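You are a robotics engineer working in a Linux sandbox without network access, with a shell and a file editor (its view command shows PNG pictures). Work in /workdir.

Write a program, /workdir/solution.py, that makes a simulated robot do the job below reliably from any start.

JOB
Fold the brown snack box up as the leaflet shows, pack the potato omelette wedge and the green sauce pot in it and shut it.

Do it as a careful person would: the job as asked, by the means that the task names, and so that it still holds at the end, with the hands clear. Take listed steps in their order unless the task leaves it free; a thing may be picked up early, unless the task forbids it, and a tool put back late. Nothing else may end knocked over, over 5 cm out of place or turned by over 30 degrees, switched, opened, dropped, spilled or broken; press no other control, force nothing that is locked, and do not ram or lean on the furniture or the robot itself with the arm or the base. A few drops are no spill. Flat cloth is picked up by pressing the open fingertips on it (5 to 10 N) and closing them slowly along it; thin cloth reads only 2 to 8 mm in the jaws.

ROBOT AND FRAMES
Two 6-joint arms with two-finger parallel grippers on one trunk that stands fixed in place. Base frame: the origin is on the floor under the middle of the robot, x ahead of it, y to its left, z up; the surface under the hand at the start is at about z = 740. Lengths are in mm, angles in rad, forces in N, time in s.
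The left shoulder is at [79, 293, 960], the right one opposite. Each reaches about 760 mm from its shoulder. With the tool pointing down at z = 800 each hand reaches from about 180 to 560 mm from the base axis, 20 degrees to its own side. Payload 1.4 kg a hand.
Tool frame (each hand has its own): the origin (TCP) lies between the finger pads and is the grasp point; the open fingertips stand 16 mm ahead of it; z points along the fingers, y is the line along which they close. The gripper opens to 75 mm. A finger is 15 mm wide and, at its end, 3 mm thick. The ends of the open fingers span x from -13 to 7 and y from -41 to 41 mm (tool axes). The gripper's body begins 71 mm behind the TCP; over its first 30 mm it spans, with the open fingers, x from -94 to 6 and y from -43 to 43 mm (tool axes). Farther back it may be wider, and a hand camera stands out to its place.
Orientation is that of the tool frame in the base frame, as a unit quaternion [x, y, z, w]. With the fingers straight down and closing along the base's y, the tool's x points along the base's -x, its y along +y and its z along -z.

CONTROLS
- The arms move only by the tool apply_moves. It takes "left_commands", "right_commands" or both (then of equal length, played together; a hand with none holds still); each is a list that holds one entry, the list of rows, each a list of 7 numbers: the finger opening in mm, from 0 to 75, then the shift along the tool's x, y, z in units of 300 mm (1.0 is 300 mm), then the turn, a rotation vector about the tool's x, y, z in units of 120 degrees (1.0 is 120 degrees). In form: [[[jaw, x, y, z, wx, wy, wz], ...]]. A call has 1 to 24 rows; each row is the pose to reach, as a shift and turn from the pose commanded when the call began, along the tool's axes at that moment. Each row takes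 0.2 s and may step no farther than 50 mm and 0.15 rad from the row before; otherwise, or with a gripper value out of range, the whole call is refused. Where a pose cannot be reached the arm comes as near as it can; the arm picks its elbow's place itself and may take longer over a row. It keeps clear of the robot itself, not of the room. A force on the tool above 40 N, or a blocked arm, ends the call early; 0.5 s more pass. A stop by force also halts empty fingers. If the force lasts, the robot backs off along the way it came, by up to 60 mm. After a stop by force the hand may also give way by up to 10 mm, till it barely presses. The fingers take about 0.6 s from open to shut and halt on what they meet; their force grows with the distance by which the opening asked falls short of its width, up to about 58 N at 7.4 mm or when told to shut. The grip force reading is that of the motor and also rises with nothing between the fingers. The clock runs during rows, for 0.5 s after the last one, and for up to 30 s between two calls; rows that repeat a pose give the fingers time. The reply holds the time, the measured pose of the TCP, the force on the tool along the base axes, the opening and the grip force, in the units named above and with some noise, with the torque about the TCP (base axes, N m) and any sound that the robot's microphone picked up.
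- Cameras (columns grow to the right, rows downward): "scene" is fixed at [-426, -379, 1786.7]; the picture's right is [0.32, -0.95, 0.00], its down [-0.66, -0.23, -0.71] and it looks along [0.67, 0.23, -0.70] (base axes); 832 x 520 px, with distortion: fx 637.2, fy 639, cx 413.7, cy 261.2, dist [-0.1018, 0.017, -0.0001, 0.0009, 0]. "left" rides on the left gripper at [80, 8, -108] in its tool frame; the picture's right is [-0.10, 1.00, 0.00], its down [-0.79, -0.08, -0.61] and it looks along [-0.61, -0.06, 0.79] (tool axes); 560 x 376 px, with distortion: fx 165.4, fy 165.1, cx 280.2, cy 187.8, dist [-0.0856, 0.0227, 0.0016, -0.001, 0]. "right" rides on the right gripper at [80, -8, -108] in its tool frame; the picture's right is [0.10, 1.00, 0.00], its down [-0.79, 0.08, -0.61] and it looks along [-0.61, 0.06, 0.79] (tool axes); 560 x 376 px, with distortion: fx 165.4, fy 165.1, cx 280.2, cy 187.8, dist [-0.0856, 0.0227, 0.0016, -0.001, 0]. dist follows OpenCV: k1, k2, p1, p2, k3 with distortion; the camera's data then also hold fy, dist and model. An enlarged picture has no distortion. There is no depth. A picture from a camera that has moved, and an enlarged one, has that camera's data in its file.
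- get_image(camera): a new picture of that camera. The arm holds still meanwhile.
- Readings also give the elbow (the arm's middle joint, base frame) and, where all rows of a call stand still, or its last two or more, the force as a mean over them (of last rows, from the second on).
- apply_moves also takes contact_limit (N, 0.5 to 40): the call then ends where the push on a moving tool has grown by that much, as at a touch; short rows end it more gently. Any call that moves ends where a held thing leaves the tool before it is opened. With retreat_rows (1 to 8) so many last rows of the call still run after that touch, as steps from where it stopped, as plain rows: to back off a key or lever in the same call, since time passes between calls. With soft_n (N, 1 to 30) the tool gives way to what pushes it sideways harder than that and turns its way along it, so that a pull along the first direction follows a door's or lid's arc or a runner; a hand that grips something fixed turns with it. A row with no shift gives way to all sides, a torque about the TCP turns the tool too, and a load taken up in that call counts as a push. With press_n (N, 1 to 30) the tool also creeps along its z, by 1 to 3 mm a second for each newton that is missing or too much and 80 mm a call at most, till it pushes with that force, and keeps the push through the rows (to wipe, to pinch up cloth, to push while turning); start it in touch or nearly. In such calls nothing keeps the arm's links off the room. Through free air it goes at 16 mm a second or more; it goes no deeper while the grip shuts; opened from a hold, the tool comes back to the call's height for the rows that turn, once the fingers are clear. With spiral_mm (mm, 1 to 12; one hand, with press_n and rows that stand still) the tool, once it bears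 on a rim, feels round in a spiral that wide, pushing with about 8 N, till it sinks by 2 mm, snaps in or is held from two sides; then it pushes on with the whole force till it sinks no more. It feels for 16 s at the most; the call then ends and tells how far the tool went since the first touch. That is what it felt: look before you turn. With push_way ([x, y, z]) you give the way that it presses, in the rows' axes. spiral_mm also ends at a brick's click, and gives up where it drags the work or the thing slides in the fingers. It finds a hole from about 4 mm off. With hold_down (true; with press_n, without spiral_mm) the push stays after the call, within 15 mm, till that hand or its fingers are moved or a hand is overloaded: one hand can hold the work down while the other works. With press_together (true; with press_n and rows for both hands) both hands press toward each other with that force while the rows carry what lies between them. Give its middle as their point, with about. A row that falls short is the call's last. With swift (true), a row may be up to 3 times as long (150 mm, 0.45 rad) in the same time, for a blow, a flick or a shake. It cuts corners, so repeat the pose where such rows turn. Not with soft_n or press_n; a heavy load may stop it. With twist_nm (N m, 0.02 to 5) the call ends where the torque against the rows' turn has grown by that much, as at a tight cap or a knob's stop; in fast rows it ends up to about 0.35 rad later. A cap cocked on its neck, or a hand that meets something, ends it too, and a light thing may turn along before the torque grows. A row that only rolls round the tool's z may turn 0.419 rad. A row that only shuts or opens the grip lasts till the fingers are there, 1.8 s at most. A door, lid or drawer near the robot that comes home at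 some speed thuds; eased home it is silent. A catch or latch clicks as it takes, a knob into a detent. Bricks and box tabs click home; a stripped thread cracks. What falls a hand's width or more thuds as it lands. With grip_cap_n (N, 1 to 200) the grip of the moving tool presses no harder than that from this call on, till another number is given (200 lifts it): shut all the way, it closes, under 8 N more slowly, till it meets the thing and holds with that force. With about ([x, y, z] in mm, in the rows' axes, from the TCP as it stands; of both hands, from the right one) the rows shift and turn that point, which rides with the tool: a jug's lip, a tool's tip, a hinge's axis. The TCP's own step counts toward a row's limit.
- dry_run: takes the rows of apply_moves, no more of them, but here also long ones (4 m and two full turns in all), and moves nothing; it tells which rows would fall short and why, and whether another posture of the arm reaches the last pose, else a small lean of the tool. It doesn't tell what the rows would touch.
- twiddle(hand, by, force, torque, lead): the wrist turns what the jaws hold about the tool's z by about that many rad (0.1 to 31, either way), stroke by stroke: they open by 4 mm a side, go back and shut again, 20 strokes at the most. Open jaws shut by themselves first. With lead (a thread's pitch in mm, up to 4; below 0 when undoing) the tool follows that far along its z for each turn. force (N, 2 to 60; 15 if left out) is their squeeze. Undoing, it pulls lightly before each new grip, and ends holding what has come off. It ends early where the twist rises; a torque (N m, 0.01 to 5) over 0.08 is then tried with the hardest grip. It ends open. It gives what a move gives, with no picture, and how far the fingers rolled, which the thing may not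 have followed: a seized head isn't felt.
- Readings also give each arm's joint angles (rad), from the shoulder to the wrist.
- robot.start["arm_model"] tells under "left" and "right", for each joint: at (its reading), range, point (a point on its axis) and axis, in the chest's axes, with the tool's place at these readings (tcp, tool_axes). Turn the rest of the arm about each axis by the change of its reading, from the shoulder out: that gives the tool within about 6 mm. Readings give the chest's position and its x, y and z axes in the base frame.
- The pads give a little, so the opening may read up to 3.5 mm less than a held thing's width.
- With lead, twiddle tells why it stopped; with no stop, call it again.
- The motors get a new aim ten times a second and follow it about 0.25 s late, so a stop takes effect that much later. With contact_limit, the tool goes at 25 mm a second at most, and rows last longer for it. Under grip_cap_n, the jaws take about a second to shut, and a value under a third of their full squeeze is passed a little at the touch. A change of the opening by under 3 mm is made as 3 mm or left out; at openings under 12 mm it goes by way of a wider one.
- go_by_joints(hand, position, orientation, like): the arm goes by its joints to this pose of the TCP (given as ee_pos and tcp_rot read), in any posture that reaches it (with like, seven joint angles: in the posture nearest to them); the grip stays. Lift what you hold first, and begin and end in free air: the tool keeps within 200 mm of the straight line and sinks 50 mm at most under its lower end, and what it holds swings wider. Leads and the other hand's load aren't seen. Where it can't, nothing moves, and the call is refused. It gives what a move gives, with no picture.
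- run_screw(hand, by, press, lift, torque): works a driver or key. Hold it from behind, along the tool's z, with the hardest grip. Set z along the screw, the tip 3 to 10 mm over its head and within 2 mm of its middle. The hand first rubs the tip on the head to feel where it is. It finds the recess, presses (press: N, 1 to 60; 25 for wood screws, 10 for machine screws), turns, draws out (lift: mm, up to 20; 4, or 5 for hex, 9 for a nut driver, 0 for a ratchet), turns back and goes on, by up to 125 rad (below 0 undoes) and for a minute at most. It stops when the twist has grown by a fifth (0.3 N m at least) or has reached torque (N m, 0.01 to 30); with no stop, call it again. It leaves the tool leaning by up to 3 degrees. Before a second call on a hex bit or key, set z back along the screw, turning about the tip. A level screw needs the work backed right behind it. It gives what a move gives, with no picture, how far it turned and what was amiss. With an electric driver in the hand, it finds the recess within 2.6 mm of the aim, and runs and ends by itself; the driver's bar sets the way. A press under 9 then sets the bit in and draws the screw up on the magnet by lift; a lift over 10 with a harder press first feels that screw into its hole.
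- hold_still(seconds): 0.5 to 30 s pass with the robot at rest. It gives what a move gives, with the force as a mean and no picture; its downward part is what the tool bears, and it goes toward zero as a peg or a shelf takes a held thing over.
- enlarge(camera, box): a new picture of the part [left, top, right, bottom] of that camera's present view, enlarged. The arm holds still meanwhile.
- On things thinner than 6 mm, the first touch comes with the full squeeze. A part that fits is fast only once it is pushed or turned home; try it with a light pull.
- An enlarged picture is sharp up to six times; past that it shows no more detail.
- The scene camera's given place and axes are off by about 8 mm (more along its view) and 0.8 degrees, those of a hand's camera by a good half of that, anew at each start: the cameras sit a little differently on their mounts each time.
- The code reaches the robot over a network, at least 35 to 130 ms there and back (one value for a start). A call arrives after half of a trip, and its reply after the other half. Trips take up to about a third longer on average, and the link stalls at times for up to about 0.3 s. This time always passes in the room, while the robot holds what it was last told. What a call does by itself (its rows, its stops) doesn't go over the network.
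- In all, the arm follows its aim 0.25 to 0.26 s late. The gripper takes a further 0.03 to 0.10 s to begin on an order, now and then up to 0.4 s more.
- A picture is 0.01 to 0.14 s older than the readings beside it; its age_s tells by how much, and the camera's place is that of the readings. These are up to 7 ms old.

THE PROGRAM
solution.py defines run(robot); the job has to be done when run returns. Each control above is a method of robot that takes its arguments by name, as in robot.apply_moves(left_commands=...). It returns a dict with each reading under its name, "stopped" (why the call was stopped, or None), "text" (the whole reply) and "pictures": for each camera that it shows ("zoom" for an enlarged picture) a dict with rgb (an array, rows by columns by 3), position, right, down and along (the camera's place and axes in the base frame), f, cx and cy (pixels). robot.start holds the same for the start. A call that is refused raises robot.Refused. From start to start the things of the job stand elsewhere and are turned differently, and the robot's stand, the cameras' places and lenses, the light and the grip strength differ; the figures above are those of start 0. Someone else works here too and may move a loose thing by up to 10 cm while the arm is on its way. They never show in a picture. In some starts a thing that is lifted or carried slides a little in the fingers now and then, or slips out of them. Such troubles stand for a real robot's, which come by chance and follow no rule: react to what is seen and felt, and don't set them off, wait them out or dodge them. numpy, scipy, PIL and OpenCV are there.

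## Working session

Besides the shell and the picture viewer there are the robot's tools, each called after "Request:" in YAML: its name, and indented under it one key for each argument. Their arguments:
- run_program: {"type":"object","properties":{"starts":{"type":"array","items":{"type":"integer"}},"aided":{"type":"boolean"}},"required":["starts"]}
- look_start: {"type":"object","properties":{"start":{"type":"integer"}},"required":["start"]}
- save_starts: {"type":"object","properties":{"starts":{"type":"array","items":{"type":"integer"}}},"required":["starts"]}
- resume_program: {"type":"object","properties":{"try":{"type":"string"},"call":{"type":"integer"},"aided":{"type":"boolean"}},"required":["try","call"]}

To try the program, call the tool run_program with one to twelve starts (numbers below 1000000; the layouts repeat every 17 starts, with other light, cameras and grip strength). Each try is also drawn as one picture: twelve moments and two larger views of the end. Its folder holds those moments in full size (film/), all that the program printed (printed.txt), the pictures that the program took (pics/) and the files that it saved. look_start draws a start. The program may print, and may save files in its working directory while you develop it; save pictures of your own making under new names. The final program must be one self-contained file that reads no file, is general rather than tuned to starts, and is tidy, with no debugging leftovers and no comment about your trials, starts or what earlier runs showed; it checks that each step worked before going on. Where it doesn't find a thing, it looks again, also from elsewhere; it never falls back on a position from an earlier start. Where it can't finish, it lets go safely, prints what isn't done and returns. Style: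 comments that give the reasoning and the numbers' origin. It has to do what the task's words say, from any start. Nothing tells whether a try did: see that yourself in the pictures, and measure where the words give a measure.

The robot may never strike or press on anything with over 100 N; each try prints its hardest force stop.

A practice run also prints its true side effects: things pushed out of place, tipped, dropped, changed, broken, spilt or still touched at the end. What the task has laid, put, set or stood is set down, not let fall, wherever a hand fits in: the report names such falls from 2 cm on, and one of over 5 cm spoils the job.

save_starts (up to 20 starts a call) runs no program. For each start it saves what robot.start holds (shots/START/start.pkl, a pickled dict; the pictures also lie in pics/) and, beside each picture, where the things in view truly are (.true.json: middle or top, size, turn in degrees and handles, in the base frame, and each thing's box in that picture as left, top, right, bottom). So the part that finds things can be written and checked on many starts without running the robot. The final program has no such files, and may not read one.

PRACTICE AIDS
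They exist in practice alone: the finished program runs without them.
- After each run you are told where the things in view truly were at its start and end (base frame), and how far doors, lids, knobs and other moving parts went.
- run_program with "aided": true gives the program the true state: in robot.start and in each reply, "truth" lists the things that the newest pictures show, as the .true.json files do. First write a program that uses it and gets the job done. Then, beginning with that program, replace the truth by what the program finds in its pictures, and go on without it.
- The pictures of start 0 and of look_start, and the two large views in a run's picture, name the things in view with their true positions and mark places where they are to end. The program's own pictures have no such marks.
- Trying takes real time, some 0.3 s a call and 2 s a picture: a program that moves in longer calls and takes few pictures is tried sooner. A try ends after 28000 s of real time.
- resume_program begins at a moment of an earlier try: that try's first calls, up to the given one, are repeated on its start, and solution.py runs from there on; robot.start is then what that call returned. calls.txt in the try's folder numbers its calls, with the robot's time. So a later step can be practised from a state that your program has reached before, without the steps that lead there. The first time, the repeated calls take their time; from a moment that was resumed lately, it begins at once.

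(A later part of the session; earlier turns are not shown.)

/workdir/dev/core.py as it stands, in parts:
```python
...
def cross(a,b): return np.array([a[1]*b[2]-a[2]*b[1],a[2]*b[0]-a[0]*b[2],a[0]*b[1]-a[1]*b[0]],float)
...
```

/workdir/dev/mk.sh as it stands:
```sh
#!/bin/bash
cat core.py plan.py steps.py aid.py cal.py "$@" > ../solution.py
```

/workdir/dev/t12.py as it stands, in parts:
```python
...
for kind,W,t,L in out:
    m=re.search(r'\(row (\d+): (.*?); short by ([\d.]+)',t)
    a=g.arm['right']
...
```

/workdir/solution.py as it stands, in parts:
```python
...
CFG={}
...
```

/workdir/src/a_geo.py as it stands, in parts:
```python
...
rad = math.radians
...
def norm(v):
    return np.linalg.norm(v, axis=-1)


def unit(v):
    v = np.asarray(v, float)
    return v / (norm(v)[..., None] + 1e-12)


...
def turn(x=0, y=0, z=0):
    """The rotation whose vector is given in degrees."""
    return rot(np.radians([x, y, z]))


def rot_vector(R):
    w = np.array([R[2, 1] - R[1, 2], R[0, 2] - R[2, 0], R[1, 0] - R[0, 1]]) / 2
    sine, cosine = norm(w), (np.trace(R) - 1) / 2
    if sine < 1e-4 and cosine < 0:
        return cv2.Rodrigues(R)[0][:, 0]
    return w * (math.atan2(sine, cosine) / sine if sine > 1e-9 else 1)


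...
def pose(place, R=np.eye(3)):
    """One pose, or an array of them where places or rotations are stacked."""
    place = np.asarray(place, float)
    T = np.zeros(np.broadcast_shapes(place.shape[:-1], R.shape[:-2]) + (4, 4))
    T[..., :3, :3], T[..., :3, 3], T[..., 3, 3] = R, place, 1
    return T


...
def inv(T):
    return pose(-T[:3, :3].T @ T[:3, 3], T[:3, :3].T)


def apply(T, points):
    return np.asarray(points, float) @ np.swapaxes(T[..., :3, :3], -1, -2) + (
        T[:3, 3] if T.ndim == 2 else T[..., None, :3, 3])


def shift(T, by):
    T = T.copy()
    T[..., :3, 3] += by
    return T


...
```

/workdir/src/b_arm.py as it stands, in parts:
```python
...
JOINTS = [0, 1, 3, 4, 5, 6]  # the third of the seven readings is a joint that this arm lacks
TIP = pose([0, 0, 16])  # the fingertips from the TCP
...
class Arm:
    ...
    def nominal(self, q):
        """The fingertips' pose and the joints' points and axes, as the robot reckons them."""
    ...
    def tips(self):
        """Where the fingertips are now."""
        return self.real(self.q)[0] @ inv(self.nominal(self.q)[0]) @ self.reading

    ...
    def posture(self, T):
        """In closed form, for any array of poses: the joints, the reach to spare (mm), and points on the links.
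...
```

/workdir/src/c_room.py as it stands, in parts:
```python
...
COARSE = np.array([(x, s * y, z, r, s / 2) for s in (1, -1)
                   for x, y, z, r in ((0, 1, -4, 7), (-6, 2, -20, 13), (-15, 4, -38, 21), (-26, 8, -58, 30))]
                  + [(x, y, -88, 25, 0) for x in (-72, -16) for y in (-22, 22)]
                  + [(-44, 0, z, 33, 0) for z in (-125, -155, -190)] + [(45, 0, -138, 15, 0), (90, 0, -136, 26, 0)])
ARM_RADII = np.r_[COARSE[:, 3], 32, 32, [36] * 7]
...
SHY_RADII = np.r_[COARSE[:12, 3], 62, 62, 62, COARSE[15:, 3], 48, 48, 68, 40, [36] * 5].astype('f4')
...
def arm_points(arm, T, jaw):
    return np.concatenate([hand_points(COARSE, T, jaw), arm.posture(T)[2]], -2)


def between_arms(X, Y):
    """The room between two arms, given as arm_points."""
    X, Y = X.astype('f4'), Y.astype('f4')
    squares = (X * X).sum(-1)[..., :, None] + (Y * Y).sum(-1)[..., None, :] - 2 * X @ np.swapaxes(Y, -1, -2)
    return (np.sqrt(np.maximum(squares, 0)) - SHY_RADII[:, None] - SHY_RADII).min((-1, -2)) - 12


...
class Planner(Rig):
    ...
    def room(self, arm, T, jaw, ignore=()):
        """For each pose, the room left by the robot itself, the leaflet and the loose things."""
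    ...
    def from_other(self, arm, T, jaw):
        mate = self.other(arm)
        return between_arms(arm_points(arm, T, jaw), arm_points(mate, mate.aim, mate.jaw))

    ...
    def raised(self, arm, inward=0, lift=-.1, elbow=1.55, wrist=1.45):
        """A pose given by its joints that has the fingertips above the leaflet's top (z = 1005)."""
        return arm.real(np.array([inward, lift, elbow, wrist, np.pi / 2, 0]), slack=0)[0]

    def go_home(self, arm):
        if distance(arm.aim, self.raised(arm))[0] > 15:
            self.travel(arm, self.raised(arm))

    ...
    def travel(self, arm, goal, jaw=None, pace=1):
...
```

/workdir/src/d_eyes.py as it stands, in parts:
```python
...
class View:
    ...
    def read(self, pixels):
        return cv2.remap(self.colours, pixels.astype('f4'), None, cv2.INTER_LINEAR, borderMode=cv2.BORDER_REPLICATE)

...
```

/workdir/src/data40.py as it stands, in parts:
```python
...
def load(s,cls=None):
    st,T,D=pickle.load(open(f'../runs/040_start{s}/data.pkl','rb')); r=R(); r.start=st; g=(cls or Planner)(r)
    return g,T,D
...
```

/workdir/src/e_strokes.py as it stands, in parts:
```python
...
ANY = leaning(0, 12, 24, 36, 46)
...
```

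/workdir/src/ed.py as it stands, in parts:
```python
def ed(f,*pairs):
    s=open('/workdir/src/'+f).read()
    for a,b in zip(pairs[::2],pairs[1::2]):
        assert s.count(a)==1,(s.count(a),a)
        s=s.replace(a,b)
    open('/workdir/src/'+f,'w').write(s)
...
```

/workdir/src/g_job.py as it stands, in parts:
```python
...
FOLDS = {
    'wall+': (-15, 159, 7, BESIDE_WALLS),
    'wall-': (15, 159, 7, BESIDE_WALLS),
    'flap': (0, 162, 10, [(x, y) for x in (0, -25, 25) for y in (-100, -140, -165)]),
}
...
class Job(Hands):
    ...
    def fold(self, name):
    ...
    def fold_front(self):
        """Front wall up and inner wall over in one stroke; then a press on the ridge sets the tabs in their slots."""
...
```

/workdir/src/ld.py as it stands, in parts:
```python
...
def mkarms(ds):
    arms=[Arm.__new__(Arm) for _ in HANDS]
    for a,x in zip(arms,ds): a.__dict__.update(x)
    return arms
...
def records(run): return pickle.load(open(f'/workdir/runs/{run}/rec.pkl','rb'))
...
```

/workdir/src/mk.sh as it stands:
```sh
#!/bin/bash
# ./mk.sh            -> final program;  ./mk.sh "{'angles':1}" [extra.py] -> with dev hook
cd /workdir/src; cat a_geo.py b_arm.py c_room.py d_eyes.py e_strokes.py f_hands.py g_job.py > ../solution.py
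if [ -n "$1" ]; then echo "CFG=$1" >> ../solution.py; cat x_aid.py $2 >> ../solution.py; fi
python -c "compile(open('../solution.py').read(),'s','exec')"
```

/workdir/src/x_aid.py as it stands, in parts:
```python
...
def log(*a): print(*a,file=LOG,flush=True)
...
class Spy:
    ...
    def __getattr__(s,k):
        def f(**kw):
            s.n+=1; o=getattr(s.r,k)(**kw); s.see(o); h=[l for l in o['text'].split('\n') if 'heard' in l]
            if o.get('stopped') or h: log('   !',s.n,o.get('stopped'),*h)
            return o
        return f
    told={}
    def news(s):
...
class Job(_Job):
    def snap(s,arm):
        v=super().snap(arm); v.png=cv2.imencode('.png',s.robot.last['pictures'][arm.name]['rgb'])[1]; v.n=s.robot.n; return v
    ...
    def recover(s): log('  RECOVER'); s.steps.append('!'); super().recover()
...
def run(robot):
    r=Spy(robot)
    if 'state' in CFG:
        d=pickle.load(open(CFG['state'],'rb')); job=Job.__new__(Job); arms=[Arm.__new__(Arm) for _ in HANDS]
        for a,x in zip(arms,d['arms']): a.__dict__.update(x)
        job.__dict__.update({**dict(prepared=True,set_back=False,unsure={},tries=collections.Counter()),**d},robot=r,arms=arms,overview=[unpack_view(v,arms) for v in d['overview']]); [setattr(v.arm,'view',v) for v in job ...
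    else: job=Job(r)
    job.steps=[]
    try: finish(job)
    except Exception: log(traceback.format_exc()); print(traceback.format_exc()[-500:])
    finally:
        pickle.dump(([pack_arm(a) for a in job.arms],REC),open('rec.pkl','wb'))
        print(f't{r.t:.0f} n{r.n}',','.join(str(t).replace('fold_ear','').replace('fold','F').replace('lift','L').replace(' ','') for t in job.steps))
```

```bash
cd /workdir/src
cat ed.py; python - <<'E'
from ed import *
ed('x_aid.py',"""            if o.get('stopped') or h: log('   !',s.n,o.get('stopped'),*h)
""","""            if o.get('stopped') or h: log('   !',s.n,o.get('stopped'),*h)
            if 'out of reach' in o['text']: log('   !',s.n,*[l for l in o['text'].split('\\n') if 'out of reach' in l])
""","""    if 'state' in CFG:
""","""    if 'state' in CFG:
        if not isinstance(CFG['state'],str): CFG['state']=min(['/workdir/runs/%s/state%d.pkl'%x for x in CFG['state']],key=lambda p:sum(norm(a['q']-np.array(robot.start[a['name']+'_joint angles'])[JOINTS]) for a in pickle.load(open(p,'rb'))['arms']))
""")
E
cat > x_flap.py <<'E'
_finish=finish
def finish(s):
    if 'start32' not in CFG['state']:
        try: s.tries['fold_front',]=1; s.fold_front()
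        except Setback as e: log('EXP',e)
        return
    wait=s.wait
    for peak,sec in (172,10),(172,30),(172,90):
        def w(_):
            log('EXP held at',s.robot.A['flap'])
            for k in range(math.ceil(sec/30)): wait(min(sec,30))
        s.wait=w; s.tries['fold','flap']=1; FOLDS['flap']=(0,peak,sec,FOLDS['flap'][3])
        try: s.fold('flap')
        except Setback as e: log('EXP',e); s.recover()
        log('EXP',peak,sec,'rest',s.robot.A['flap'],s.angles['flap'])
    wait(30); s.snap(s.arms[0]); s.snap(s.arms[1]); log('EXP later',s.robot.A['flap'])
E
./mk.sh "{'state':[('049_start32',247),('049_start3',231)]}" x_flap.py
```

```text
def ed(f,*pairs):
    s=open('/workdir/src/'+f).read()
    for a,b in zip(pairs[::2],pairs[1::2]):
        assert s.count(a)==1,(s.count(a),a)
        s=s.replace(a,b)
    open('/workdir/src/'+f,'w').write(s)
def cut(f,start,end,new):
    s=open('/workdir/src/'+f).read(); assert s.count(start)==1,start; i=s.index(start); j=s.index(end,i) if end else len(s)
    open('/workdir/src/'+f,'w').write(s[:i]+new+s[j:])
```

Request:
resume_program:
  try: "049_start32"
  call: 247
  aided: true

```text
start 32: the program ran to its end; ended at 843 s after 60 calls; force stops 0; side effects: none; picture: runs/050_start32/film.png
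truly, at the start (base frame, mm): brown snack box middle [378.0, -58.0, 741.0], turned 154.0 degrees; potato omelette wedge middle [494.0, 197.0, 752.0], turned 100.0 degrees; brown snack box inside top [377.0, -59.0, 742.0], turned 154.0 degrees; green sauce pot middle [610.0, -80.0, 752.0], turned 157.0 degrees; brown snack box back wall middle [336.0, -142.0, 741.0], turned to -0.0 degrees (shut 90.0, open 0.0); brown snack box right ear middle [317.0, 71.0, 741.0], turned to -0.0 degrees (shut 90.0, open 0.0); brown snack box right side wall middle [277.0, -9.0, 741.0], turned to -0.0 degrees (shut 90.0, open 0.0); brown snack box inner wall middle [448.0, 85.0, 741.0], turned to -0.0 degrees (shut 90.0, open 0.0); brown snack box lid middle [297.0, -222.0, 741.0], turned to -0.0 degrees (shut 90.0, open 0.0); brown snack box wall top middle [434.0, 55.0, 741.0], turned to -0.0 degrees (shut 90.0, open 0.0); brown snack box front wall middle [419.0, 25.0, 741.0], turned to -0.0 degrees (shut 90.0, open 0.0); brown snack box left side wall middle [478.0, -108.0, 741.0], turned to -0.0 degrees (shut 90.0, open 0.0); brown snack box lid flap middle [259.0, -298.0, 741.0], turned to 0.0 degrees (shut 90.0, open 0.0); brown snack box left ear middle [517.0, -28.0, 741.0], turned to -0.0 degrees (shut 90.0, open 0.0); leaflet middle [475.0, -439.0, 873.0], turned -132.0 degrees
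truly, at the end (base frame, mm): brown snack box middle [359.0, -61.0, 741.0], turned 161.0 degrees; potato omelette wedge middle [494.0, 197.0, 752.0], turned 100.0 degrees; brown snack box inside top [358.0, -62.0, 742.0], turned 161.0 degrees; green sauce pot middle [610.0, -80.0, 752.0], turned 157.0 degrees; brown snack box lid middle [299.0, -233.0, 741.0], turned to 0.0 degrees (shut 90.0, open 0.0); brown snack box lid flap middle [282.0, -283.0, 767.0], turned to 103.8 degrees (shut 90.0, open 0.0); brown snack box back wall middle [328.0, -149.0, 741.0], turned to -0.0 degrees (shut 90.0, open 0.0); brown snack box right side wall middle [282.0, -34.0, 772.0], turned to 89.1 degrees (shut 90.0, open 0.0); brown snack box left side wall middle [436.0, -88.0, 772.0], turned to 89.1 degrees (shut 90.0, open 0.0); brown snack box wall top middle [378.0, -4.0, 803.0], turned to 86.7 degrees (shut 90.0, open 0.0); brown snack box inner wall middle [377.0, -7.0, 773.0], turned to 92.6 degrees (shut 90.0, open 0.0); brown snack box front wall middle [379.0, -2.0, 772.0], turned to 89.6 degrees (shut 90.0, open 0.0); leaflet middle [475.0, -439.0, 873.0], turned -132.0 degrees
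truly, parts that move: brown snack box back wall turns from 90 (shut) to 0 (open) degrees: -0 at the start, -1 to 0.3 on the way, -0 at the end; brown snack box right ear turns from 90 (shut) to 0 (open) degrees: -0 at the start, -38.4 to 161.3 on the way, 89.6 at the end; brown snack box right side wall turns from 90 (shut) to 0 (open) degrees: -0 at the start, -0 to 155.8 on the way, 89.1 at the end; brown snack box inner wall turns from 90 (shut) to 0 (open) degrees: -0 at the start, -0 to 108.7 on the way, 92.6 at the end; brown snack box lid turns from 90 (shut) to 0 (open) degrees: -0 at the start, -0.2 to 0.5 on the way, 0 at the end; brown snack box wall top turns from 90 (shut) to 0 (open) degrees: -0 at the start, -0 to 88.1 on the way, 86.7 at the end; brown snack box front wall turns from 90 (shut) to 0 (open) degrees: -0 at the start, -0.2 to 90.5 on the way, 89.6 at the end; brown snack box left side wall turns from 90 (shut) to 0 (open) degrees: -0 at the start, -0 to 157.1 on the way, 89.1 at the end
t843 n307
```

Request:
resume_program:
  try: "049_start3"
  call: 231
  aided: true

```text
start 3: the program ran to its end; ended at 592 s after 23 calls; force stops 0; side effects: snack box front is still touched; snack box inner is still touched; picture: runs/051_start3/film.png
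truly, at the start (base frame, mm): brown snack box middle [331.0, -57.0, 741.0], turned 120.0 degrees; potato omelette wedge middle [563.0, -10.0, 752.0], turned 91.0 degrees; brown snack box inside top [330.0, -58.0, 742.0], turned 120.0 degrees; green sauce pot middle [393.0, 93.0, 754.0], turned 102.0 degrees; brown snack box back wall middle [250.0, -103.0, 741.0], turned to -0.0 degrees (shut 90.0, open 0.0); brown snack box left side wall middle [386.0, -155.0, 741.0], turned to -0.0 degrees (shut 90.0, open 0.0); brown snack box lid middle [172.0, -147.0, 741.0], turned to 0.0 degrees (shut 90.0, open 0.0); brown snack box front wall middle [412.0, -11.0, 741.0], turned to -0.0 degrees (shut 90.0, open 0.0); brown snack box left ear middle [464.0, -110.0, 741.0], turned to -0.0 degrees (shut 90.0, open 0.0); brown snack box right side wall middle [276.0, 40.0, 741.0], turned to -0.0 degrees (shut 90.0, open 0.0); brown snack box wall top middle [441.0, 5.0, 741.0], turned to 0.0 degrees (shut 90.0, open 0.0); brown snack box lid flap middle [98.0, -189.0, 741.0], turned to 0.0 degrees (shut 90.0, open 0.0); brown snack box right ear middle [353.0, 84.0, 741.0], turned to -0.0 degrees (shut 90.0, open 0.0); brown snack box inner wall middle [470.0, 22.0, 741.0], turned to 0.0 degrees (shut 90.0, open 0.0); leaflet middle [473.0, -460.0, 873.0], turned -135.0 degrees
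truly, at the end (base frame, mm): brown snack box middle [382.0, -28.0, 741.0], turned 160.0 degrees; potato omelette wedge middle [616.0, 65.0, 752.0], turned 91.0 degrees; brown snack box inside top [382.0, -29.0, 742.0], turned 160.0 degrees; green sauce pot middle [519.0, 235.0, 752.0], turned -33.0 degrees; brown snack box right ear middle [353.0, 46.0, 772.0], turned to 90.0 degrees (shut 90.0, open 0.0); brown snack box wall top middle [402.0, 29.0, 804.0], turned to 53.3 degrees (shut 90.0, open 0.0); brown snack box inner wall middle [401.0, 27.0, 775.0], turned to 126.2 degrees (shut 90.0, open 0.0); brown snack box front wall middle [403.0, 30.0, 772.0], turned to 90.4 degrees (shut 90.0, open 0.0); brown snack box right side wall middle [306.0, -1.0, 773.0], turned to 89.9 degrees (shut 90.0, open 0.0); brown snack box left ear middle [451.0, 11.0, 772.0], turned to 90.0 degrees (shut 90.0, open 0.0); brown snack box left side wall middle [458.0, -55.0, 773.0], turned to 89.9 degrees (shut 90.0, open 0.0); brown snack box back wall middle [351.0, -116.0, 742.0], turned to -0.7 degrees (shut 90.0, open 0.0); brown snack box lid middle [321.0, -200.0, 741.0], turned to 0.0 degrees (shut 90.0, open 0.0); brown snack box lid flap middle [292.0, -281.0, 741.0], turned to 0.0 degrees (shut 90.0, open 0.0); leaflet middle [473.0, -460.0, 873.0], turned -135.0 degrees
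truly, parts that move: brown snack box back wall turns from 90 (shut) to 0 (open) degrees: -0 at the start, -0.7 to 0.2 on the way, -0.7 at the end; brown snack box left side wall turns from 90 (shut) to 0 (open) degrees: -0 at the start, -0 to 160.2 on the way, 89.9 at the end; brown snack box lid turns from 90 (shut) to 0 (open) degrees: 0 at the start, -0.1 to 0.2 on the way, 0 at the end; brown snack box front wall turns from 90 (shut) to 0 (open) degrees: -0 at the start, -0.1 to 90.5 on the way, 90.4 at the end; brown snack box left ear turns from 90 (shut) to 0 (open) degrees: -0 at the start, -55.8 to 161 on the way, 90 at the end; brown snack box right side wall turns from 90 (shut) to 0 (open) degrees: -0 at the start, -0 to 154.6 on the way, 89.9 at the end; brown snack box wall top turns from 90 (shut) to 0 (open) degrees: 0 at the start, -0.5 to 53.3 on the way, 53.3 at the end; brown snack box lid flap turns from 90 (shut) to 0 (open) degrees: 0 at the start, 0 to 0 on the way, 0 at the end
t592 n254
```

```bash
cd /workdir; grep -E 'EXP|!' runs/050_start32/log.txt runs/051_start3/log.txt | cut -d: -f2- | cut -c1-500; grep -h "see \['flap" runs/050_start32/log.txt | cut -c1-150
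```

```text
EXP held at 172.0
EXP 172 10 rest 103.4 103.05988140905995
EXP held at 172.0
EXP 172 30 rest 103.9 105.25834320702488
EXP held at 172.0
EXP 172 90 rest 103.8 104.96050978634297
EXP later 103.8
   ! 254 right hand out of reach, approached as far as the arm can: row 7 (row 7: the arm would meet the other arm; short by 17.0 mm and 0.052 rad)
EXP a move fell short (out of reach)
  266 see ['flap'] 2 446/493 [370.1 -61.  -19.6] [359 -62 -19 t0]  
  284 see ['flap'] 2 443/475 [368.5 -61.3 -19.5] [359 -62 -19 t0] {'front': '94/90'} 
  304 see ['flap'] 2 437/456 [368.1 -60.8 -19.6] [359 -61 -19 t0] {'front': '94/90'} 
```

```bash
cd /workdir/src; export OMP_NUM_THREADS=1; cat > t.py <<'E'
exec(open('/workdir/src/ld.py').read())
armd,R=records('051_start3'); L,Rr=mkarms(armd)
X,Y=[arm_points(a,a.tips(),a.opening) for a in (L,Rr)]
D=norm(X[:,None]-Y); G=D-SHY_RADII[:,None]-SHY_RADII-12
for k in np.argsort(G.ravel())[:8]:
    i,j=np.unravel_index(k,G.shape); print(i,j,D[i,j].round(),G[i,j].round())
print(len(COARSE),L.q,Rr.q)
N=[]
for a in (L,Rr):
    T,P,A=a.nominal(a.q); print(a.name,T[:3,3],T[:3,2],T[:3,0],'\n',P,'\n real-nom',a.tips()[:3,3]-a.reading[:3,3], 'motor',apply(a.tips(),[-44,0,-150])-apply(a.reading,[-44,0,-150])); N.append(arm_points(a,a.reading,a.opening))
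D=norm(N[0][:,None]-N[1]); G=D-SHY_RADII[:,None]-SHY_RADII-12
for k in np.argsort(G.ravel())[:8]:
    i,j=np.unravel_index(k,G.shape); print(i,j,D[i,j].round(),G[i,j].round())
E
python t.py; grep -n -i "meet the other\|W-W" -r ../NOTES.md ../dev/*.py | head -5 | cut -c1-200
```

```text
8 3 97.0 30.0
8 2 88.0 30.0
12 3 136.0 32.0
8 6 91.0 33.0
8 7 101.0 34.0
8 1 84.0 34.0
8 5 85.0 35.0
13 9 135.0 36.0
17 [0.7 0.5 2.1 0.1 1.8 0.3] [ 0.4  0.5  1.6  0.8  1.  -1.1]
left [381.2  47.8 771.3] [ 0.5 -0.1 -0.9] [-0.8  0.4 -0.5] 
 [[  60.   300.   919.1]
 [  74.8  286.6  960. ]
 [ 167.7  202.  1192.2]
 [ 301.1   80.7 1015.8]
 [ 352.6   33.9  969. ]
 [ 344.    52.4  920.1]] 
 real-nom [  3.5 -11.7   5.9] motor [-2.9 -1.5  3.4]
right [405.6 -59.2 864.6] [-0.1  0.6 -0.8] [-0.  -0.8 -0.6] 
 [[  60.  -300.   919.1]
 [  78.1 -291.6  960. ]
 [ 199.1 -235.6 1187.9]
 [ 416.8 -135.  1109.8]
 [ 463.5 -113.6 1043.5]
 [ 424.  -109.3 1008.5]] 
 real-nom [ 8.5 -1.9  0.2] motor [ 2.8 -2.7  0.6]
12 3 134.0 30.0
8 2 88.0 30.0
8 6 90.0 32.0
8 3 99.0 32.0
8 1 82.0 32.0
13 9 132.0 33.0
8 5 83.0 33.0
12 2 130.0 35.0
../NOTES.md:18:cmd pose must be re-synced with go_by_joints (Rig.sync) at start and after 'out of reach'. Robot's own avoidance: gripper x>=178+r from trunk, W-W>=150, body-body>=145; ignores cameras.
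```

```bash
cd /workdir/src; cat > x_shy.py <<'E'
def finish(s):
    L,Rr=s.arms; rng=np.random.default_rng(1); D=[]
    for arm in sorted(s.arms,key=lambda arm:-arm.side*arm.aim[1,3]): s.travel(arm,s.raised(arm,arm.q[0]),75); s.go_home(arm)
    def sample(arm,lo,hi,n):
        T=pose(rng.uniform(lo,hi,(n,3)),ANY[rng.integers(len(ANY),size=n)]); return T[(arm.posture(T)[1]>20)&(s.room(arm,T,0)>25)]
    for k in range(24):
        T=sample(L,[320,-60,810],[480,100,840],200)[0]; jaw=[0,60][k%2]
        try: s.travel(L,T,jaw); s.travel(Rr,s.raised(Rr),jaw)
        except Setback as e: log(e); continue
        c=L.tips()[:3,3]; C=sample(Rr,c+[-160,-220,-50],c+[160,60,110],3000); g=s.from_other(Rr,C,jaw); C=C[(g>-15)&(g<55)][:50]
        for T in C:
            rows=[]
            for P in (shift(T,[0,-130,30]),T):
                Dm=TIP@inv(Rr.command)@P@inv(TIP); rows.append(np.r_[jaw,Dm[:3,3]/300,rot_vector(Dm[:3,:3])/rad(120)].tolist())
            try: t=s.robot.r.dry_run(right_commands=[rows])['text']
            except s.robot.Refused as e: t='REF '+str(e)
            D.append((L.q.copy(),jaw,T,t))
    pickle.dump(D,open('shy.pkl','wb'))
E
./mk.sh "{}" x_shy.py
```

```text
(no output)
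```

Request:
run_program:
  starts: [2]
  aided: true

```text
start 2: the program ran to its end; ended at 207 s after 1258 calls; force stops 0; side effects: none; picture: runs/052_start2/film.png
truly, at the start (base frame, mm): brown snack box middle [471.0, -155.0, 741.0], turned -172.0 degrees; potato omelette wedge middle [572.0, 141.0, 752.0], turned 125.0 degrees; brown snack box inside top [471.0, -156.0, 742.0], turned -172.0 degrees; green sauce pot middle [442.0, 67.0, 752.0], turned 43.0 degrees; brown snack box right side wall middle [360.0, -170.0, 741.0], turned to -0.0 degrees (shut 90.0, open 0.0); brown snack box right ear middle [348.0, -82.0, 741.0], turned to -0.0 degrees (shut 90.0, open 0.0); brown snack box back wall middle [484.0, -247.0, 741.0], turned to -0.0 degrees (shut 90.0, open 0.0); brown snack box front wall middle [458.0, -62.0, 741.0], turned to -0.0 degrees (shut 90.0, open 0.0); brown snack box lid middle [496.0, -336.0, 741.0], turned to -0.0 degrees (shut 90.0, open 0.0); brown snack box wall top middle [454.0, -29.0, 741.0], turned to -0.0 degrees (shut 90.0, open 0.0); brown snack box inner wall middle [449.0, 3.0, 741.0], turned to -0.0 degrees (shut 90.0, open 0.0); brown snack box left side wall middle [582.0, -139.0, 741.0], turned to -0.0 degrees (shut 90.0, open 0.0); brown snack box lid flap middle [507.0, -420.0, 741.0], turned to 0.0 degrees (shut 90.0, open 0.0); brown snack box left ear middle [569.0, -51.0, 741.0], turned to -0.0 degrees (shut 90.0, open 0.0); raw quail middle [471.0, 728.0, 771.0], turned -87.0 degrees
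truly, at the end (base frame, mm): brown snack box middle [471.0, -155.0, 741.0], turned -172.0 degrees; potato omelette wedge middle [572.0, 141.0, 752.0], turned 125.0 degrees; brown snack box inside top [471.0, -156.0, 742.0], turned -172.0 degrees; green sauce pot middle [442.0, 67.0, 752.0], turned 43.0 degrees; brown snack box inner wall middle [449.0, 3.0, 741.0], turned to -0.0 degrees (shut 90.0, open 0.0); brown snack box wall top middle [454.0, -29.0, 741.0], turned to -0.0 degrees (shut 90.0, open 0.0); brown snack box front wall middle [458.0, -62.0, 741.0], turned to -0.0 degrees (shut 90.0, open 0.0); brown snack box left ear middle [569.0, -51.0, 741.0], turned to -0.0 degrees (shut 90.0, open 0.0); brown snack box right ear middle [348.0, -82.0, 741.0], turned to -0.0 degrees (shut 90.0, open 0.0); brown snack box left side wall middle [582.0, -139.0, 741.0], turned to -0.0 degrees (shut 90.0, open 0.0); brown snack box right side wall middle [360.0, -170.0, 741.0], turned to -0.0 degrees (shut 90.0, open 0.0); brown snack box back wall middle [484.0, -247.0, 741.0], turned to -0.0 degrees (shut 90.0, open 0.0); brown snack box lid middle [496.0, -336.0, 741.0], turned to -0.0 degrees (shut 90.0, open 0.0); brown snack box lid flap middle [507.0, -420.0, 741.0], turned to 0.0 degrees (shut 90.0, open 0.0)
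truly, parts that move: brown snack box right side wall turns from 90 (shut) to 0 (open) degrees: -0 at the start, -0 to -0 on the way, -0 at the end; brown snack box right ear turns from 90 (shut) to 0 (open) degrees: -0 at the start, -0 to -0 on the way, -0 at the end; brown snack box back wall turns from 90 (shut) to 0 (open) degrees: -0 at the start, -0 to -0 on the way, -0 at the end; brown snack box front wall turns from 90 (shut) to 0 (open) degrees: -0 at the start, -0 to -0 on the way, -0 at the end; brown snack box lid turns from 90 (shut) to 0 (open) degrees: -0 at the start, -0 to -0 on the way, -0 at the end; brown snack box wall top turns from 90 (shut) to 0 (open) degrees: -0 at the start, -0 to -0 on the way, -0 at the end; brown snack box inner wall turns from 90 (shut) to 0 (open) degrees: -0 at the start, -0 to -0 on the way, -0 at the end; brown snack box left side wall turns from 90 (shut) to 0 (open) degrees: -0 at the start, -0 to -0 on the way, -0 at the end
t204 n58
```

```bash
cd /workdir/src; export OMP_NUM_THREADS=1; cat > t.py <<'E'
exec(open('/workdir/src/ld.py').read())
D=pickle.load(open('../runs/052_start2/shy.pkl','rb')); print(len(D))
c=collections.Counter(re.sub(r'[-\d.]+','#',d[3])[:330] for d in D)
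for t,n in c.most_common(6): print(n,t)
print([d[3] for d in D if 'other arm' in d[3]][0])
E
python t.py
```

```text
1200
1096 every row is in reach
44 right hand would fall short: row # (row #: the arm would meet the other arm; short by # mm and # rad; no clear posture reaches the last pose from here; it does with the tool turned by [#, #, #] rad about the base axes)
38 right hand would fall short: row # (row #: joint # at its end (# is at the shoulder); short by # mm and # rad; another posture of the arm reaches the last pose)
14 right hand would fall short: row #, # (row #: joint # at its end (# is at the shoulder); short by # mm and # rad; another posture of the arm reaches the last pose)
3 right hand would fall short: row # (row #: the arm would meet the other arm; short by # mm and # rad; another posture of the arm reaches the last pose)
3 right hand would fall short: row #, # (row #: joint # at its end (# is at the shoulder); short by # mm and # rad; no clear posture reaches the last pose from here; it does with the tool turned by [#, #, #] rad about the base axes)
right hand would fall short: row 2 (row 2: the arm would meet the other arm; short by 47.0 mm and 0.0 rad; another posture of the arm reaches the last pose)
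```

```bash
cd /workdir/src; export OMP_NUM_THREADS=1; cat > t.py <<'E'
exec(open('/workdir/src/ld.py').read())
D=pickle.load(open('../runs/052_start2/shy.pkl','rb')); L,Rr=mkarms(pickle.load(open('../runs/052_start2/rec.pkl','rb'))[0])
D=[d for d in D if 'joint' not in d[3]]; y=np.array(['other arm' in d[3] for d in D]); short=np.array([float(re.search(r'short by ([\d.]+)',d[3])[1]) if 'short by' in d[3] else 0 for d in D])
for a in L,Rr: a.foot=lambda e:np.eye(4)
TL=np.array([L.nominal(d[0])[0] for d in D]); TR=np.array([d[2] for d in D]); jaw=np.array([d[1] for d in D])
g=between_arms(arm_points(L,TL,jaw),arm_points(Rr,TR,jaw))
for lo in range(-20,60,10): m=(g>=lo)&(g<lo+10); print(lo,m.sum(),y[m].sum(),short[m&y].round())
def pts(a,T):
    out=[]
    for t in T:
        q=a.posture(t)[0]; _,P,A=a.nominal(q); out.append(np.r_[apply(t,[[0,0,-16],[-22,0,-53],[-44,0,-90],[-44,0,-135],[-44,0,-182]]),P[[5,4,3,2]],[(P[3]+P[2])/2]])
    return np.array(out)
names='tcp fin body mot W P5 P4 P3 elb mid'.split()
X,Y=pts(L,TL),pts(Rr,TR); M=norm(X[:,:,None]-Y[:,None]); pickle.dump((TL,TR,jaw,X,Y,y,short),open('/tmp/shy.pkl','wb'))
print(names); S=np.minimum(M,np.swapaxes(M,1,2)); print(S[~y].min(0).round())
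for i in range(10):
  print([int((S[y][:,i,j]<S[~y][:,i,j].min()).sum()) for j in range(10)])
print(y.sum(),(S[y]<S[~y].min(0)).any((1,2)).sum())
E
python t.py
```

```text
-20 110 14 [54. 20.  8. 34. 73. 30.  8. 24. 23. 16.  7. 34. 32.  9.]
-10 183 18 [47.  9. 18.  8. 96. 54.  7. 10. 20. 35.  5. 14. 15. 12. 30.  8. 16. 16.]
0 170 9 [11. 18. 16. 13. 31. 10. 15.  8. 23.]
10 166 5 [ 7. 13.  4. 16. 11.]
20 166 1 [32.]
30 163 0 []
40 125 0 []
50 61 0 []
['tcp', 'fin', 'body', 'mot', 'W', 'P5', 'P4', 'P3', 'elb', 'mid']
[[ 36.  56.  65.  73.  96.  76.  74. 148. 236. 179.]
 [ 56.  71.  85.  90.  96.  87.  72. 136. 221. 173.]
 [ 65.  85. 100. 108. 110. 112.  83. 125. 192. 147.]
 [ 73.  90. 108. 123. 125. 122.  93. 123. 192. 129.]
 [ 96.  96. 110. 125. 124. 121.  93. 130. 165. 118.]
 [ 76.  87. 112. 122. 121. 123.  92. 124. 187. 122.]
 [ 74.  72.  83.  93.  93.  92.  88. 102. 135.  78.]
 [148. 136. 125. 123. 130. 124. 102. 132. 140. 116.]
 [236. 221. 192. 192. 165. 187. 135. 140. 343. 252.]
 [179. 173. 147. 129. 118. 122.  78. 116. 252. 225.]]
[0, 0, 0, 0, 0, 0, 0, 0, 5, 2]
[0, 0, 0, 0, 0, 0, 0, 0, 5, 5]
[0, 0, 0, 0, 0, 1, 3, 0, 5, 6]
[0, 0, 0, 1, 2, 1, 2, 0, 6, 4]
[0, 0, 0, 2, 2, 0, 2, 2, 3, 2]
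[0, 0, 1, 1, 0, 1, 2, 1, 6, 3]
[0, 0, 3, 2, 2, 2, 2, 2, 3, 1]
[0, 0, 0, 0, 2, 1, 2, 0, 1, 0]
[5, 5, 5, 6, 3, 6, 3, 1, 0, 1]
[2, 5, 6, 4, 2, 3, 1, 0, 1, 0]
47 16
```

```bash
cd /workdir/src; export OMP_NUM_THREADS=1; cat > t2.py <<'E'
exec(open('/workdir/src/ld.py').read())
TL,TR,jaw,X,Y,y,short=pickle.load(open('/tmp/shy.pkl','rb')); L,Rr=mkarms(pickle.load(open('../runs/052_start2/rec.pkl','rb'))[0])
for a in L,Rr: a.foot=lambda e:np.eye(4)
A,B=arm_points(L,TL,jaw),arm_points(Rr,TR,jaw); G=norm(A[:,:,None]-B[:,None])-ARM_RADII[:,None]-ARM_RADII; g=G.min((1,2))
for lo in range(-20,80,10): m=(g>=lo)&(g<lo+10); print(lo,m.sum(),y[m].sum())
for k in np.flatnonzero(y)[np.argsort(-g[y])][:47]:
    i,j=np.unravel_index(G[k].argmin(),G[k].shape); print((int(g[k]),int(i),int(j),int(short[k])),end=' ')
print(); print(np.c_[np.arange(17),COARSE[:,:4]].astype(int).tolist())
E
python t2.py
```

```text
-20 0 0
-10 31 0
0 109 4
10 120 5
20 148 12
30 167 10
40 193 9
50 167 7
60 114 0
70 51 0
(59, 9, 7, 11) (56, 7, 13, 31) (55, 13, 9, 13) (54, 24, 19, 4) (51, 13, 9, 16) (50, 16, 9, 8) (50, 13, 9, 23) (49, 8, 3, 7) (49, 8, 14, 18) (48, 8, 9, 8) (47, 16, 19, 11) (46, 22, 8, 32) (42, 8, 7, 15) (40, 7, 8, 23) (40, 16, 14, 9) (40, 16, 14, 10) (38, 8, 19, 32) (37, 9, 9, 8) (36, 9, 2, 10) (35, 13, 8, 16) (35, 8, 13, 18) (33, 13, 16, 20) (33, 14, 9, 15) (32, 4, 16, 54) (31, 16, 13, 47) (30, 8, 8, 16) (29, 14, 9, 20) (28, 9, 9, 12) (27, 8, 14, 34) (26, 23, 9, 13) (26, 14, 9, 16) (24, 23, 9, 73) (24, 3, 0, 30) (23, 8, 9, 9) (22, 8, 9, 7) (21, 8, 11, 30) (21, 22, 8, 16) (20, 3, 2, 34) (19, 9, 2, 5) (15, 8, 9, 14) (15, 7, 3, 8) (13, 8, 16, 7) (11, 7, 4, 24) (9, 16, 7, 96) (7, 8, 3, 8) (2, 16, 9, 35) (0, 8, 3, 54) 
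[[0, 0, 1, -4, 7], [1, -6, 2, -20, 13], [2, -15, 4, -38, 21], [3, -26, 8, -58, 30], [4, 0, -1, -4, 7], [5, -6, -2, -20, 13], [6, -15, -4, -38, 21], [7, -26, -8, -58, 30], [8, -72, -22, -88, 25], [9, -72, 22, -88, 25], [10, -16, -22, -88, 25], [11, -16, 22, -88, 25], [12, -44, 0, -125, 33], [13, -44, 0, -155, 33], [14, -44, 0, -190, 33], [15, 45, 0, -138, 15], [16, 90, 0, -136, 26]]
```

```bash
cd /workdir/src; export OMP_NUM_THREADS=1; cat > t2.py <<'E'
exec(open('/workdir/src/ld.py').read())
from scipy.optimize import minimize
TL,TR,jaw,X,Y,y,short=pickle.load(open('/tmp/shy.pkl','rb'))
# pairwise scan: hand-frame point on one arm against hand-frame point on the other; how many refusals does one threshold explain
grid=np.array([(x,0,z) for x in range(-130,111,15) for z in range(-210,31,15)],float)
A,B=apply(TL,grid).astype('f4'),apply(TR,grid).astype('f4'); A=np.concatenate([A,X[:,5:].astype('f4')],1); B=np.concatenate([B,Y[:,5:].astype('f4')],1); lab=[tuple(g[[0,2]].astype(int).tolist()) for g in grid]+'P5 P4 P3 elb mid'.split()
left=y.copy()
for it in range(7):
    best=(0,)
    for i in range(len(lab)):
        S=np.minimum(norm(A[:,i,None]-B),norm(B[:,i,None]-A)); th=np.sort(S[~y],0)[0]; n=(S[left]<th).sum(0); j=n.argmax()
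        if n[j]>best[0]: best=n[j],lab[i],lab[j],th[j],S[:,j]<th[j],S[:,j]
    if not best[0]: break
    print(best[:4],[(int(best[3]-s),int(h)) for s,h in zip(best[5][best[4]&left],short[best[4]&left])]); left&=~best[4]
print(left.sum())
E
python t2.py
```

```text
(np.int64(13), (-55, -105), 'P4', np.float32(93.09636)) [(12, 20), (0, 18), (7, 18), (10, 34), (9, 30), (4, 54), (9, 23), (2, 16), (3, 16), (0, 15), (12, 30), (16, 34), (11, 16)]
(np.int64(6), (-85, -150), 'elb', np.float32(154.58029)) [(32, 73), (40, 16), (41, 32), (48, 96), (3, 13), (18, 24)]
(np.int64(4), (-130, -210), (-25, -165), np.float32(65.45076)) [(18, 8), (10, 5), (17, 7), (13, 12)]
(np.int64(3), (-100, -210), (-25, -105), np.float32(92.514824)) [(1, 7), (2, 15), (1, 32)]
(np.int64(3), (-70, -165), 'P3', np.float32(112.55945)) [(1, 8), (4, 8), (4, 16)]
(np.int64(3), (-10, -105), 'P4', np.float32(91.826004)) [(1, 10), (5, 35), (0, 8)]
(np.int64(3), (110, -135), 'P4', np.float32(53.202522)) [(3, 9), (4, 10), (16, 20)]
12
```

```bash
cd /workdir/src; python - <<'E'
from ed import *
ed('x_shy.py',"C=C[(g>-15)&(g<55)][:50]","C=C[(g>-90)&(g<-25)][:45]","            for P in (shift(T,[0,-130,30]),T):","            away=170*unit(unit(apply(T,[-44,0,-110])-apply(L.tips(),[-44,0,-110]))+.35*rng.normal(size=3)); away[2]=max(away[2],790-T[2,3])\n            if Rr.posture(shift(T,away))[1]<10: continue\n            for P in (shift(T,away),T):","jaw,T,t))","jaw,T,t,away))","range(24)","range(40)","default_rng(1)","default_rng(2)")
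E
./mk.sh "{}" x_shy.py
```

```text
(no output)
```

Request:
run_program:
  starts: [2]
  aided: true

```text
start 2: the program ran to its end; ended at 309 s after 1360 calls; force stops 0; side effects: none; picture: runs/053_start2/film.png
truly, at the start (base frame, mm): brown snack box middle [471.0, -155.0, 741.0], turned -172.0 degrees; potato omelette wedge middle [572.0, 141.0, 752.0], turned 125.0 degrees; brown snack box inside top [471.0, -156.0, 742.0], turned -172.0 degrees; green sauce pot middle [442.0, 67.0, 752.0], turned 43.0 degrees; brown snack box right side wall middle [360.0, -170.0, 741.0], turned to -0.0 degrees (shut 90.0, open 0.0); brown snack box right ear middle [348.0, -82.0, 741.0], turned to -0.0 degrees (shut 90.0, open 0.0); brown snack box back wall middle [484.0, -247.0, 741.0], turned to -0.0 degrees (shut 90.0, open 0.0); brown snack box front wall middle [458.0, -62.0, 741.0], turned to -0.0 degrees (shut 90.0, open 0.0); brown snack box lid middle [496.0, -336.0, 741.0], turned to -0.0 degrees (shut 90.0, open 0.0); brown snack box wall top middle [454.0, -29.0, 741.0], turned to -0.0 degrees (shut 90.0, open 0.0); brown snack box inner wall middle [449.0, 3.0, 741.0], turned to -0.0 degrees (shut 90.0, open 0.0); brown snack box left side wall middle [582.0, -139.0, 741.0], turned to -0.0 degrees (shut 90.0, open 0.0); brown snack box lid flap middle [507.0, -420.0, 741.0], turned to 0.0 degrees (shut 90.0, open 0.0); brown snack box left ear middle [569.0, -51.0, 741.0], turned to -0.0 degrees (shut 90.0, open 0.0); raw quail middle [471.0, 728.0, 771.0], turned -87.0 degrees
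truly, at the end (base frame, mm): brown snack box middle [471.0, -155.0, 741.0], turned -172.0 degrees; potato omelette wedge middle [572.0, 141.0, 752.0], turned 125.0 degrees; brown snack box inside top [471.0, -156.0, 742.0], turned -172.0 degrees; green sauce pot middle [442.0, 67.0, 752.0], turned 43.0 degrees; brown snack box inner wall middle [449.0, 3.0, 741.0], turned to -0.0 degrees (shut 90.0, open 0.0); brown snack box wall top middle [454.0, -29.0, 741.0], turned to -0.0 degrees (shut 90.0, open 0.0); brown snack box front wall middle [458.0, -62.0, 741.0], turned to -0.0 degrees (shut 90.0, open 0.0); brown snack box right ear middle [348.0, -82.0, 741.0], turned to -0.0 degrees (shut 90.0, open 0.0); brown snack box left ear middle [569.0, -51.0, 741.0], turned to -0.0 degrees (shut 90.0, open 0.0); brown snack box right side wall middle [360.0, -170.0, 741.0], turned to -0.0 degrees (shut 90.0, open 0.0); brown snack box left side wall middle [582.0, -139.0, 741.0], turned to -0.0 degrees (shut 90.0, open 0.0); brown snack box back wall middle [484.0, -247.0, 741.0], turned to -0.0 degrees (shut 90.0, open 0.0); brown snack box lid middle [496.0, -336.0, 741.0], turned to -0.0 degrees (shut 90.0, open 0.0); brown snack box lid flap middle [507.0, -420.0, 741.0], turned to 0.0 degrees (shut 90.0, open 0.0)
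truly, parts that move: brown snack box right side wall turns from 90 (shut) to 0 (open) degrees: -0 at the start, -0 to -0 on the way, -0 at the end; brown snack box right ear turns from 90 (shut) to 0 (open) degrees: -0 at the start, -0 to -0 on the way, -0 at the end; brown snack box back wall turns from 90 (shut) to 0 (open) degrees: -0 at the start, -0 to -0 on the way, -0 at the end; brown snack box front wall turns from 90 (shut) to 0 (open) degrees: -0 at the start, -0 to -0 on the way, -0 at the end; brown snack box lid turns from 90 (shut) to 0 (open) degrees: -0 at the start, -0 to -0 on the way, -0 at the end; brown snack box wall top turns from 90 (shut) to 0 (open) degrees: -0 at the start, -0 to -0 on the way, -0 at the end; brown snack box inner wall turns from 90 (shut) to 0 (open) degrees: -0 at the start, -0 to -0 on the way, -0 at the end; brown snack box left side wall turns from 90 (shut) to 0 (open) degrees: -0 at the start, -0 to -0 on the way, -0 at the end
t307 n94
```

```bash
cd /workdir/src; export OMP_NUM_THREADS=1; cat > t.py <<'E'
exec(open('/workdir/src/ld.py').read())
L,Rr=mkarms(pickle.load(open('../runs/052_start2/rec.pkl','rb'))[0])
for a in L,Rr: a.foot=lambda e:np.eye(4)
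D=[d+(np.array([0,-130,30.]),) for d in pickle.load(open('../runs/052_start2/shy.pkl','rb'))]+pickle.load(open('../runs/053_start2/shy.pkl','rb'))
print(collections.Counter(re.sub(r'[-\d.]+','#',d[3])[:90] for d in D).most_common(6))
S=[]
for q,jaw,T,t,away in D:
    if t.startswith('every'): S.append((q,jaw,T,0))
    elif 'short: row 2 (row 2: the arm would meet the other' in t:
        s,r=map(float,re.search(r'short by ([\d.]+) mm and ([\d.]+)',t).groups())
        S.append((q,jaw,T,2))
        if r<.02 and s<norm(away)-10: S.append((q,jaw,shift(T,s*unit(away)),1))
y=np.array([s[3] for s in S]); print(np.bincount(y))
def frames(a,q):
    T,P,A=a.nominal(q); f=unit(P[3]-P[2]); l=unit(np.cross(A[4],A[3])); 
    return np.array([T,pose(P[3],np.c_[A[4],np.cross(A[3],A[4]),A[3]]),pose(P[2],np.c_[f,np.cross(A[2],f),A[2]])])
FL=np.array([frames(L,s[0]) for s in S]); FR=np.array([frames(Rr,Rr.posture(s[2])[0]) for s in S]); jaw=np.array([s[1] for s in S])
pickle.dump((FL,FR,jaw,y),open('/tmp/shy2.pkl','wb'))
A,B=arm_points(L,FL[:,0],jaw),arm_points(Rr,FR[:,0],jaw); G=norm(A[:,:,None]-B[:,None])-ARM_RADII[:,None]-ARM_RADII; g=G.min((1,2)); h=between_arms(A,B)
print('phys',np.percentile(g[y==1],[0,5,25,50,75,95,100]),'shy',np.percentile(h[y==1],[0,5,25,50,75,95,100]))
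for F,a,X in (FL,L,A),(FR,Rr,B): print([apply(inv(F[0,1]),X[0,k]).round().tolist() for k in range(17,21)],[apply(inv(F[0,2]),X[0,k]).round().tolist() for k in (19,21,25)],apply(inv(F[0,1]),apply(F[0,0],[-44,0,-182.3])))
E
python t.py
```

```text
[('every row is in reach', 1499), ('right hand would fall short: row # (row #: the arm would meet the other arm; short by # mm', 674), ("right hand would fall short: row #, # (row #: the arm would meet the robot's body; short b", 116), ('right hand would fall short: row #, # (row #: the arm would meet the other arm; short by #', 97), ('right hand would fall short: row # (row #: joint # at its end (# is at the shoulder); shor', 38), ("right hand would fall short: row # (row #: the arm would meet the robot's body; short by #", 24)]
[1499  668  673]
phys [-50.  -33.5 -11.6  10.6  34.8  58.2  97.5] shy [-83.3 -62.8 -40.6 -21.8  -5.6  16.8  56.5]
[[-55.0, 74.0, 0.0], [-80.0, 74.0, 0.0], [-0.0, 0.0, 0.0], [-30.0, 0.0, 0.0]] [[252.0, 0.0, 0.0], [2.0, 5.0, 0.0], [202.0, 1.0, 0.0]] [-0.1 74.   0. ]
[[55.0, -74.0, -0.0], [80.0, -74.0, -0.0], [0.0, 0.0, -0.0], [30.0, 0.0, -0.0]] [[252.0, 0.0, 0.0], [2.0, 3.0, 0.0], [202.0, 1.0, 0.0]] [  0.1 -74.   -0.1]
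```

```bash
cd /workdir/src; export OMP_NUM_THREADS=2; cat > t2.py <<'E'
exec(open('/workdir/src/ld.py').read())
FL,FR,jaw,y=pickle.load(open('/tmp/shy2.pkl','rb')); FR[:,1]=FR[:,1]@pose([0,0,0],turn(z=180))
def fit(init,steps=500,show=True):
    own=np.array([s[0] for s in init]); p=np.array([s[1:] for s in init],float); m=0*p; v=0*p; A,B=FL[:,own].astype('f4'),FR[:,own].astype('f4')
    for it in range(steps+1):
        idx=np.arange(len(y)) if it==steps else np.random.choice(len(y),600)
        a,b=A[idx],B[idx]; pf=p.astype('f4'); X=np.einsum('nkij,kj->nki',a[...,:3,:3],pf[:,:3])+a[...,:3,3]; Y=np.einsum('nkij,kj->nki',b[...,:3,:3],pf[:,:3])+b[...,:3,3]
        d=X[:,:,None]-Y[:,None]; D=norm(d); G=D-pf[:,3,None]-pf[:,3]; g=G.min((1,2))
        if it==steps: break
        tau=6*(1-it/steps)+.5; w=np.exp(-(G-g[:,None,None])/tau); w/=w.sum((1,2),keepdims=True); k=y[idx]
        e=np.where(k==1,np.clip(g/3,-1,1),np.where(k==0,np.clip(g/3,-1,0),np.clip(g/3,0,1))); w*=e[:,None,None]; u=d/D[...,None]*w[...,None]
        gr=np.c_[np.einsum('nkij,nki->kj',a[...,:3,:3],u.sum(2))-np.einsum('nkij,nki->kj',b[...,:3,:3],u.sum(1)),-w.sum((0,2))-w.sum((0,1))]
        m=.9*m+.1*gr; v=.99*v+.01*gr**2; p-=2*(1.02-it/steps)*m/(np.sqrt(v/(1-.99**(it+1)))+1)
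    use=np.bincount(np.concatenate(np.unravel_index(G.reshape(len(g),-1).argmin(1)[y==1],G.shape[1:])),minlength=len(p))
    print(np.percentile(g[y==1],[0,1,5,25,50,75,95,99,100]),'free<-5',(g[y==0]<-5).sum(),'blocked>5',(g[y==2]>5).sum())
    if show: print(np.c_[own,p,use].round().astype(int).tolist())
    return p
if __name__=='__main__':
  fit([(0,0,0,-10,20),(0,-15,0,-45,30),(0,-75,0,-90,35),(0,-20,0,-90,35),(0,-44,25,-95,30),(0,-44,-25,-95,30),(0,-44,0,-125,40),(0,-44,0,-160,40),(0,-44,0,-190,40),(0,45,0,-138,15),(0,90,0,-136,26),
     (1,0,0,0,45),(1,-40,30,0,40),(1,-50,74,0,40),(1,-80,74,0,35),(1,0,0,30,30),(1,0,0,-30,30),(2,0,0,0,45),(2,60,0,0,40),(2,120,0,0,40),(2,180,0,0,40)],900)
E
time python t2.py
```

```text
[-26.6 -13.2  -7.9  -2.6   0.4   3.5  11.1  19.1  29.6] free<-5 21 blocked>5 10
[[0, 13, -47, -23, 5, 20], [0, -33, 33, -12, 9, 22], [0, -88, 31, -86, 12, 74], [0, -57, 26, -129, 11, 19], [0, -6, 47, -81, 8, 26], [0, -98, -43, -83, 9, 73], [0, -26, -45, -109, 5, 23], [0, -43, 3, -173, 32, 44], [0, -47, -7, -202, 30, 19], [0, 70, 3, -162, 7, 41], [0, 90, 2, -132, 9, 108], [1, 69, 72, 0, 35, 614], [1, 11, 18, 1, 45, 89], [1, -31, 29, 20, 14, 12], [1, -37, 67, 15, -10, 0], [1, 5, 4, 16, 36, 31], [1, 11, -10, -16, 30, 35], [2, 19, -1, -15, 58, 5], [2, 44, -49, -18, 61, 8], [2, 152, -6, 2, 28, 18], [2, 219, -9, -2, 42, 55]]
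real	0m21.076s
user	0m20.907s
sys	0m0.093s
```

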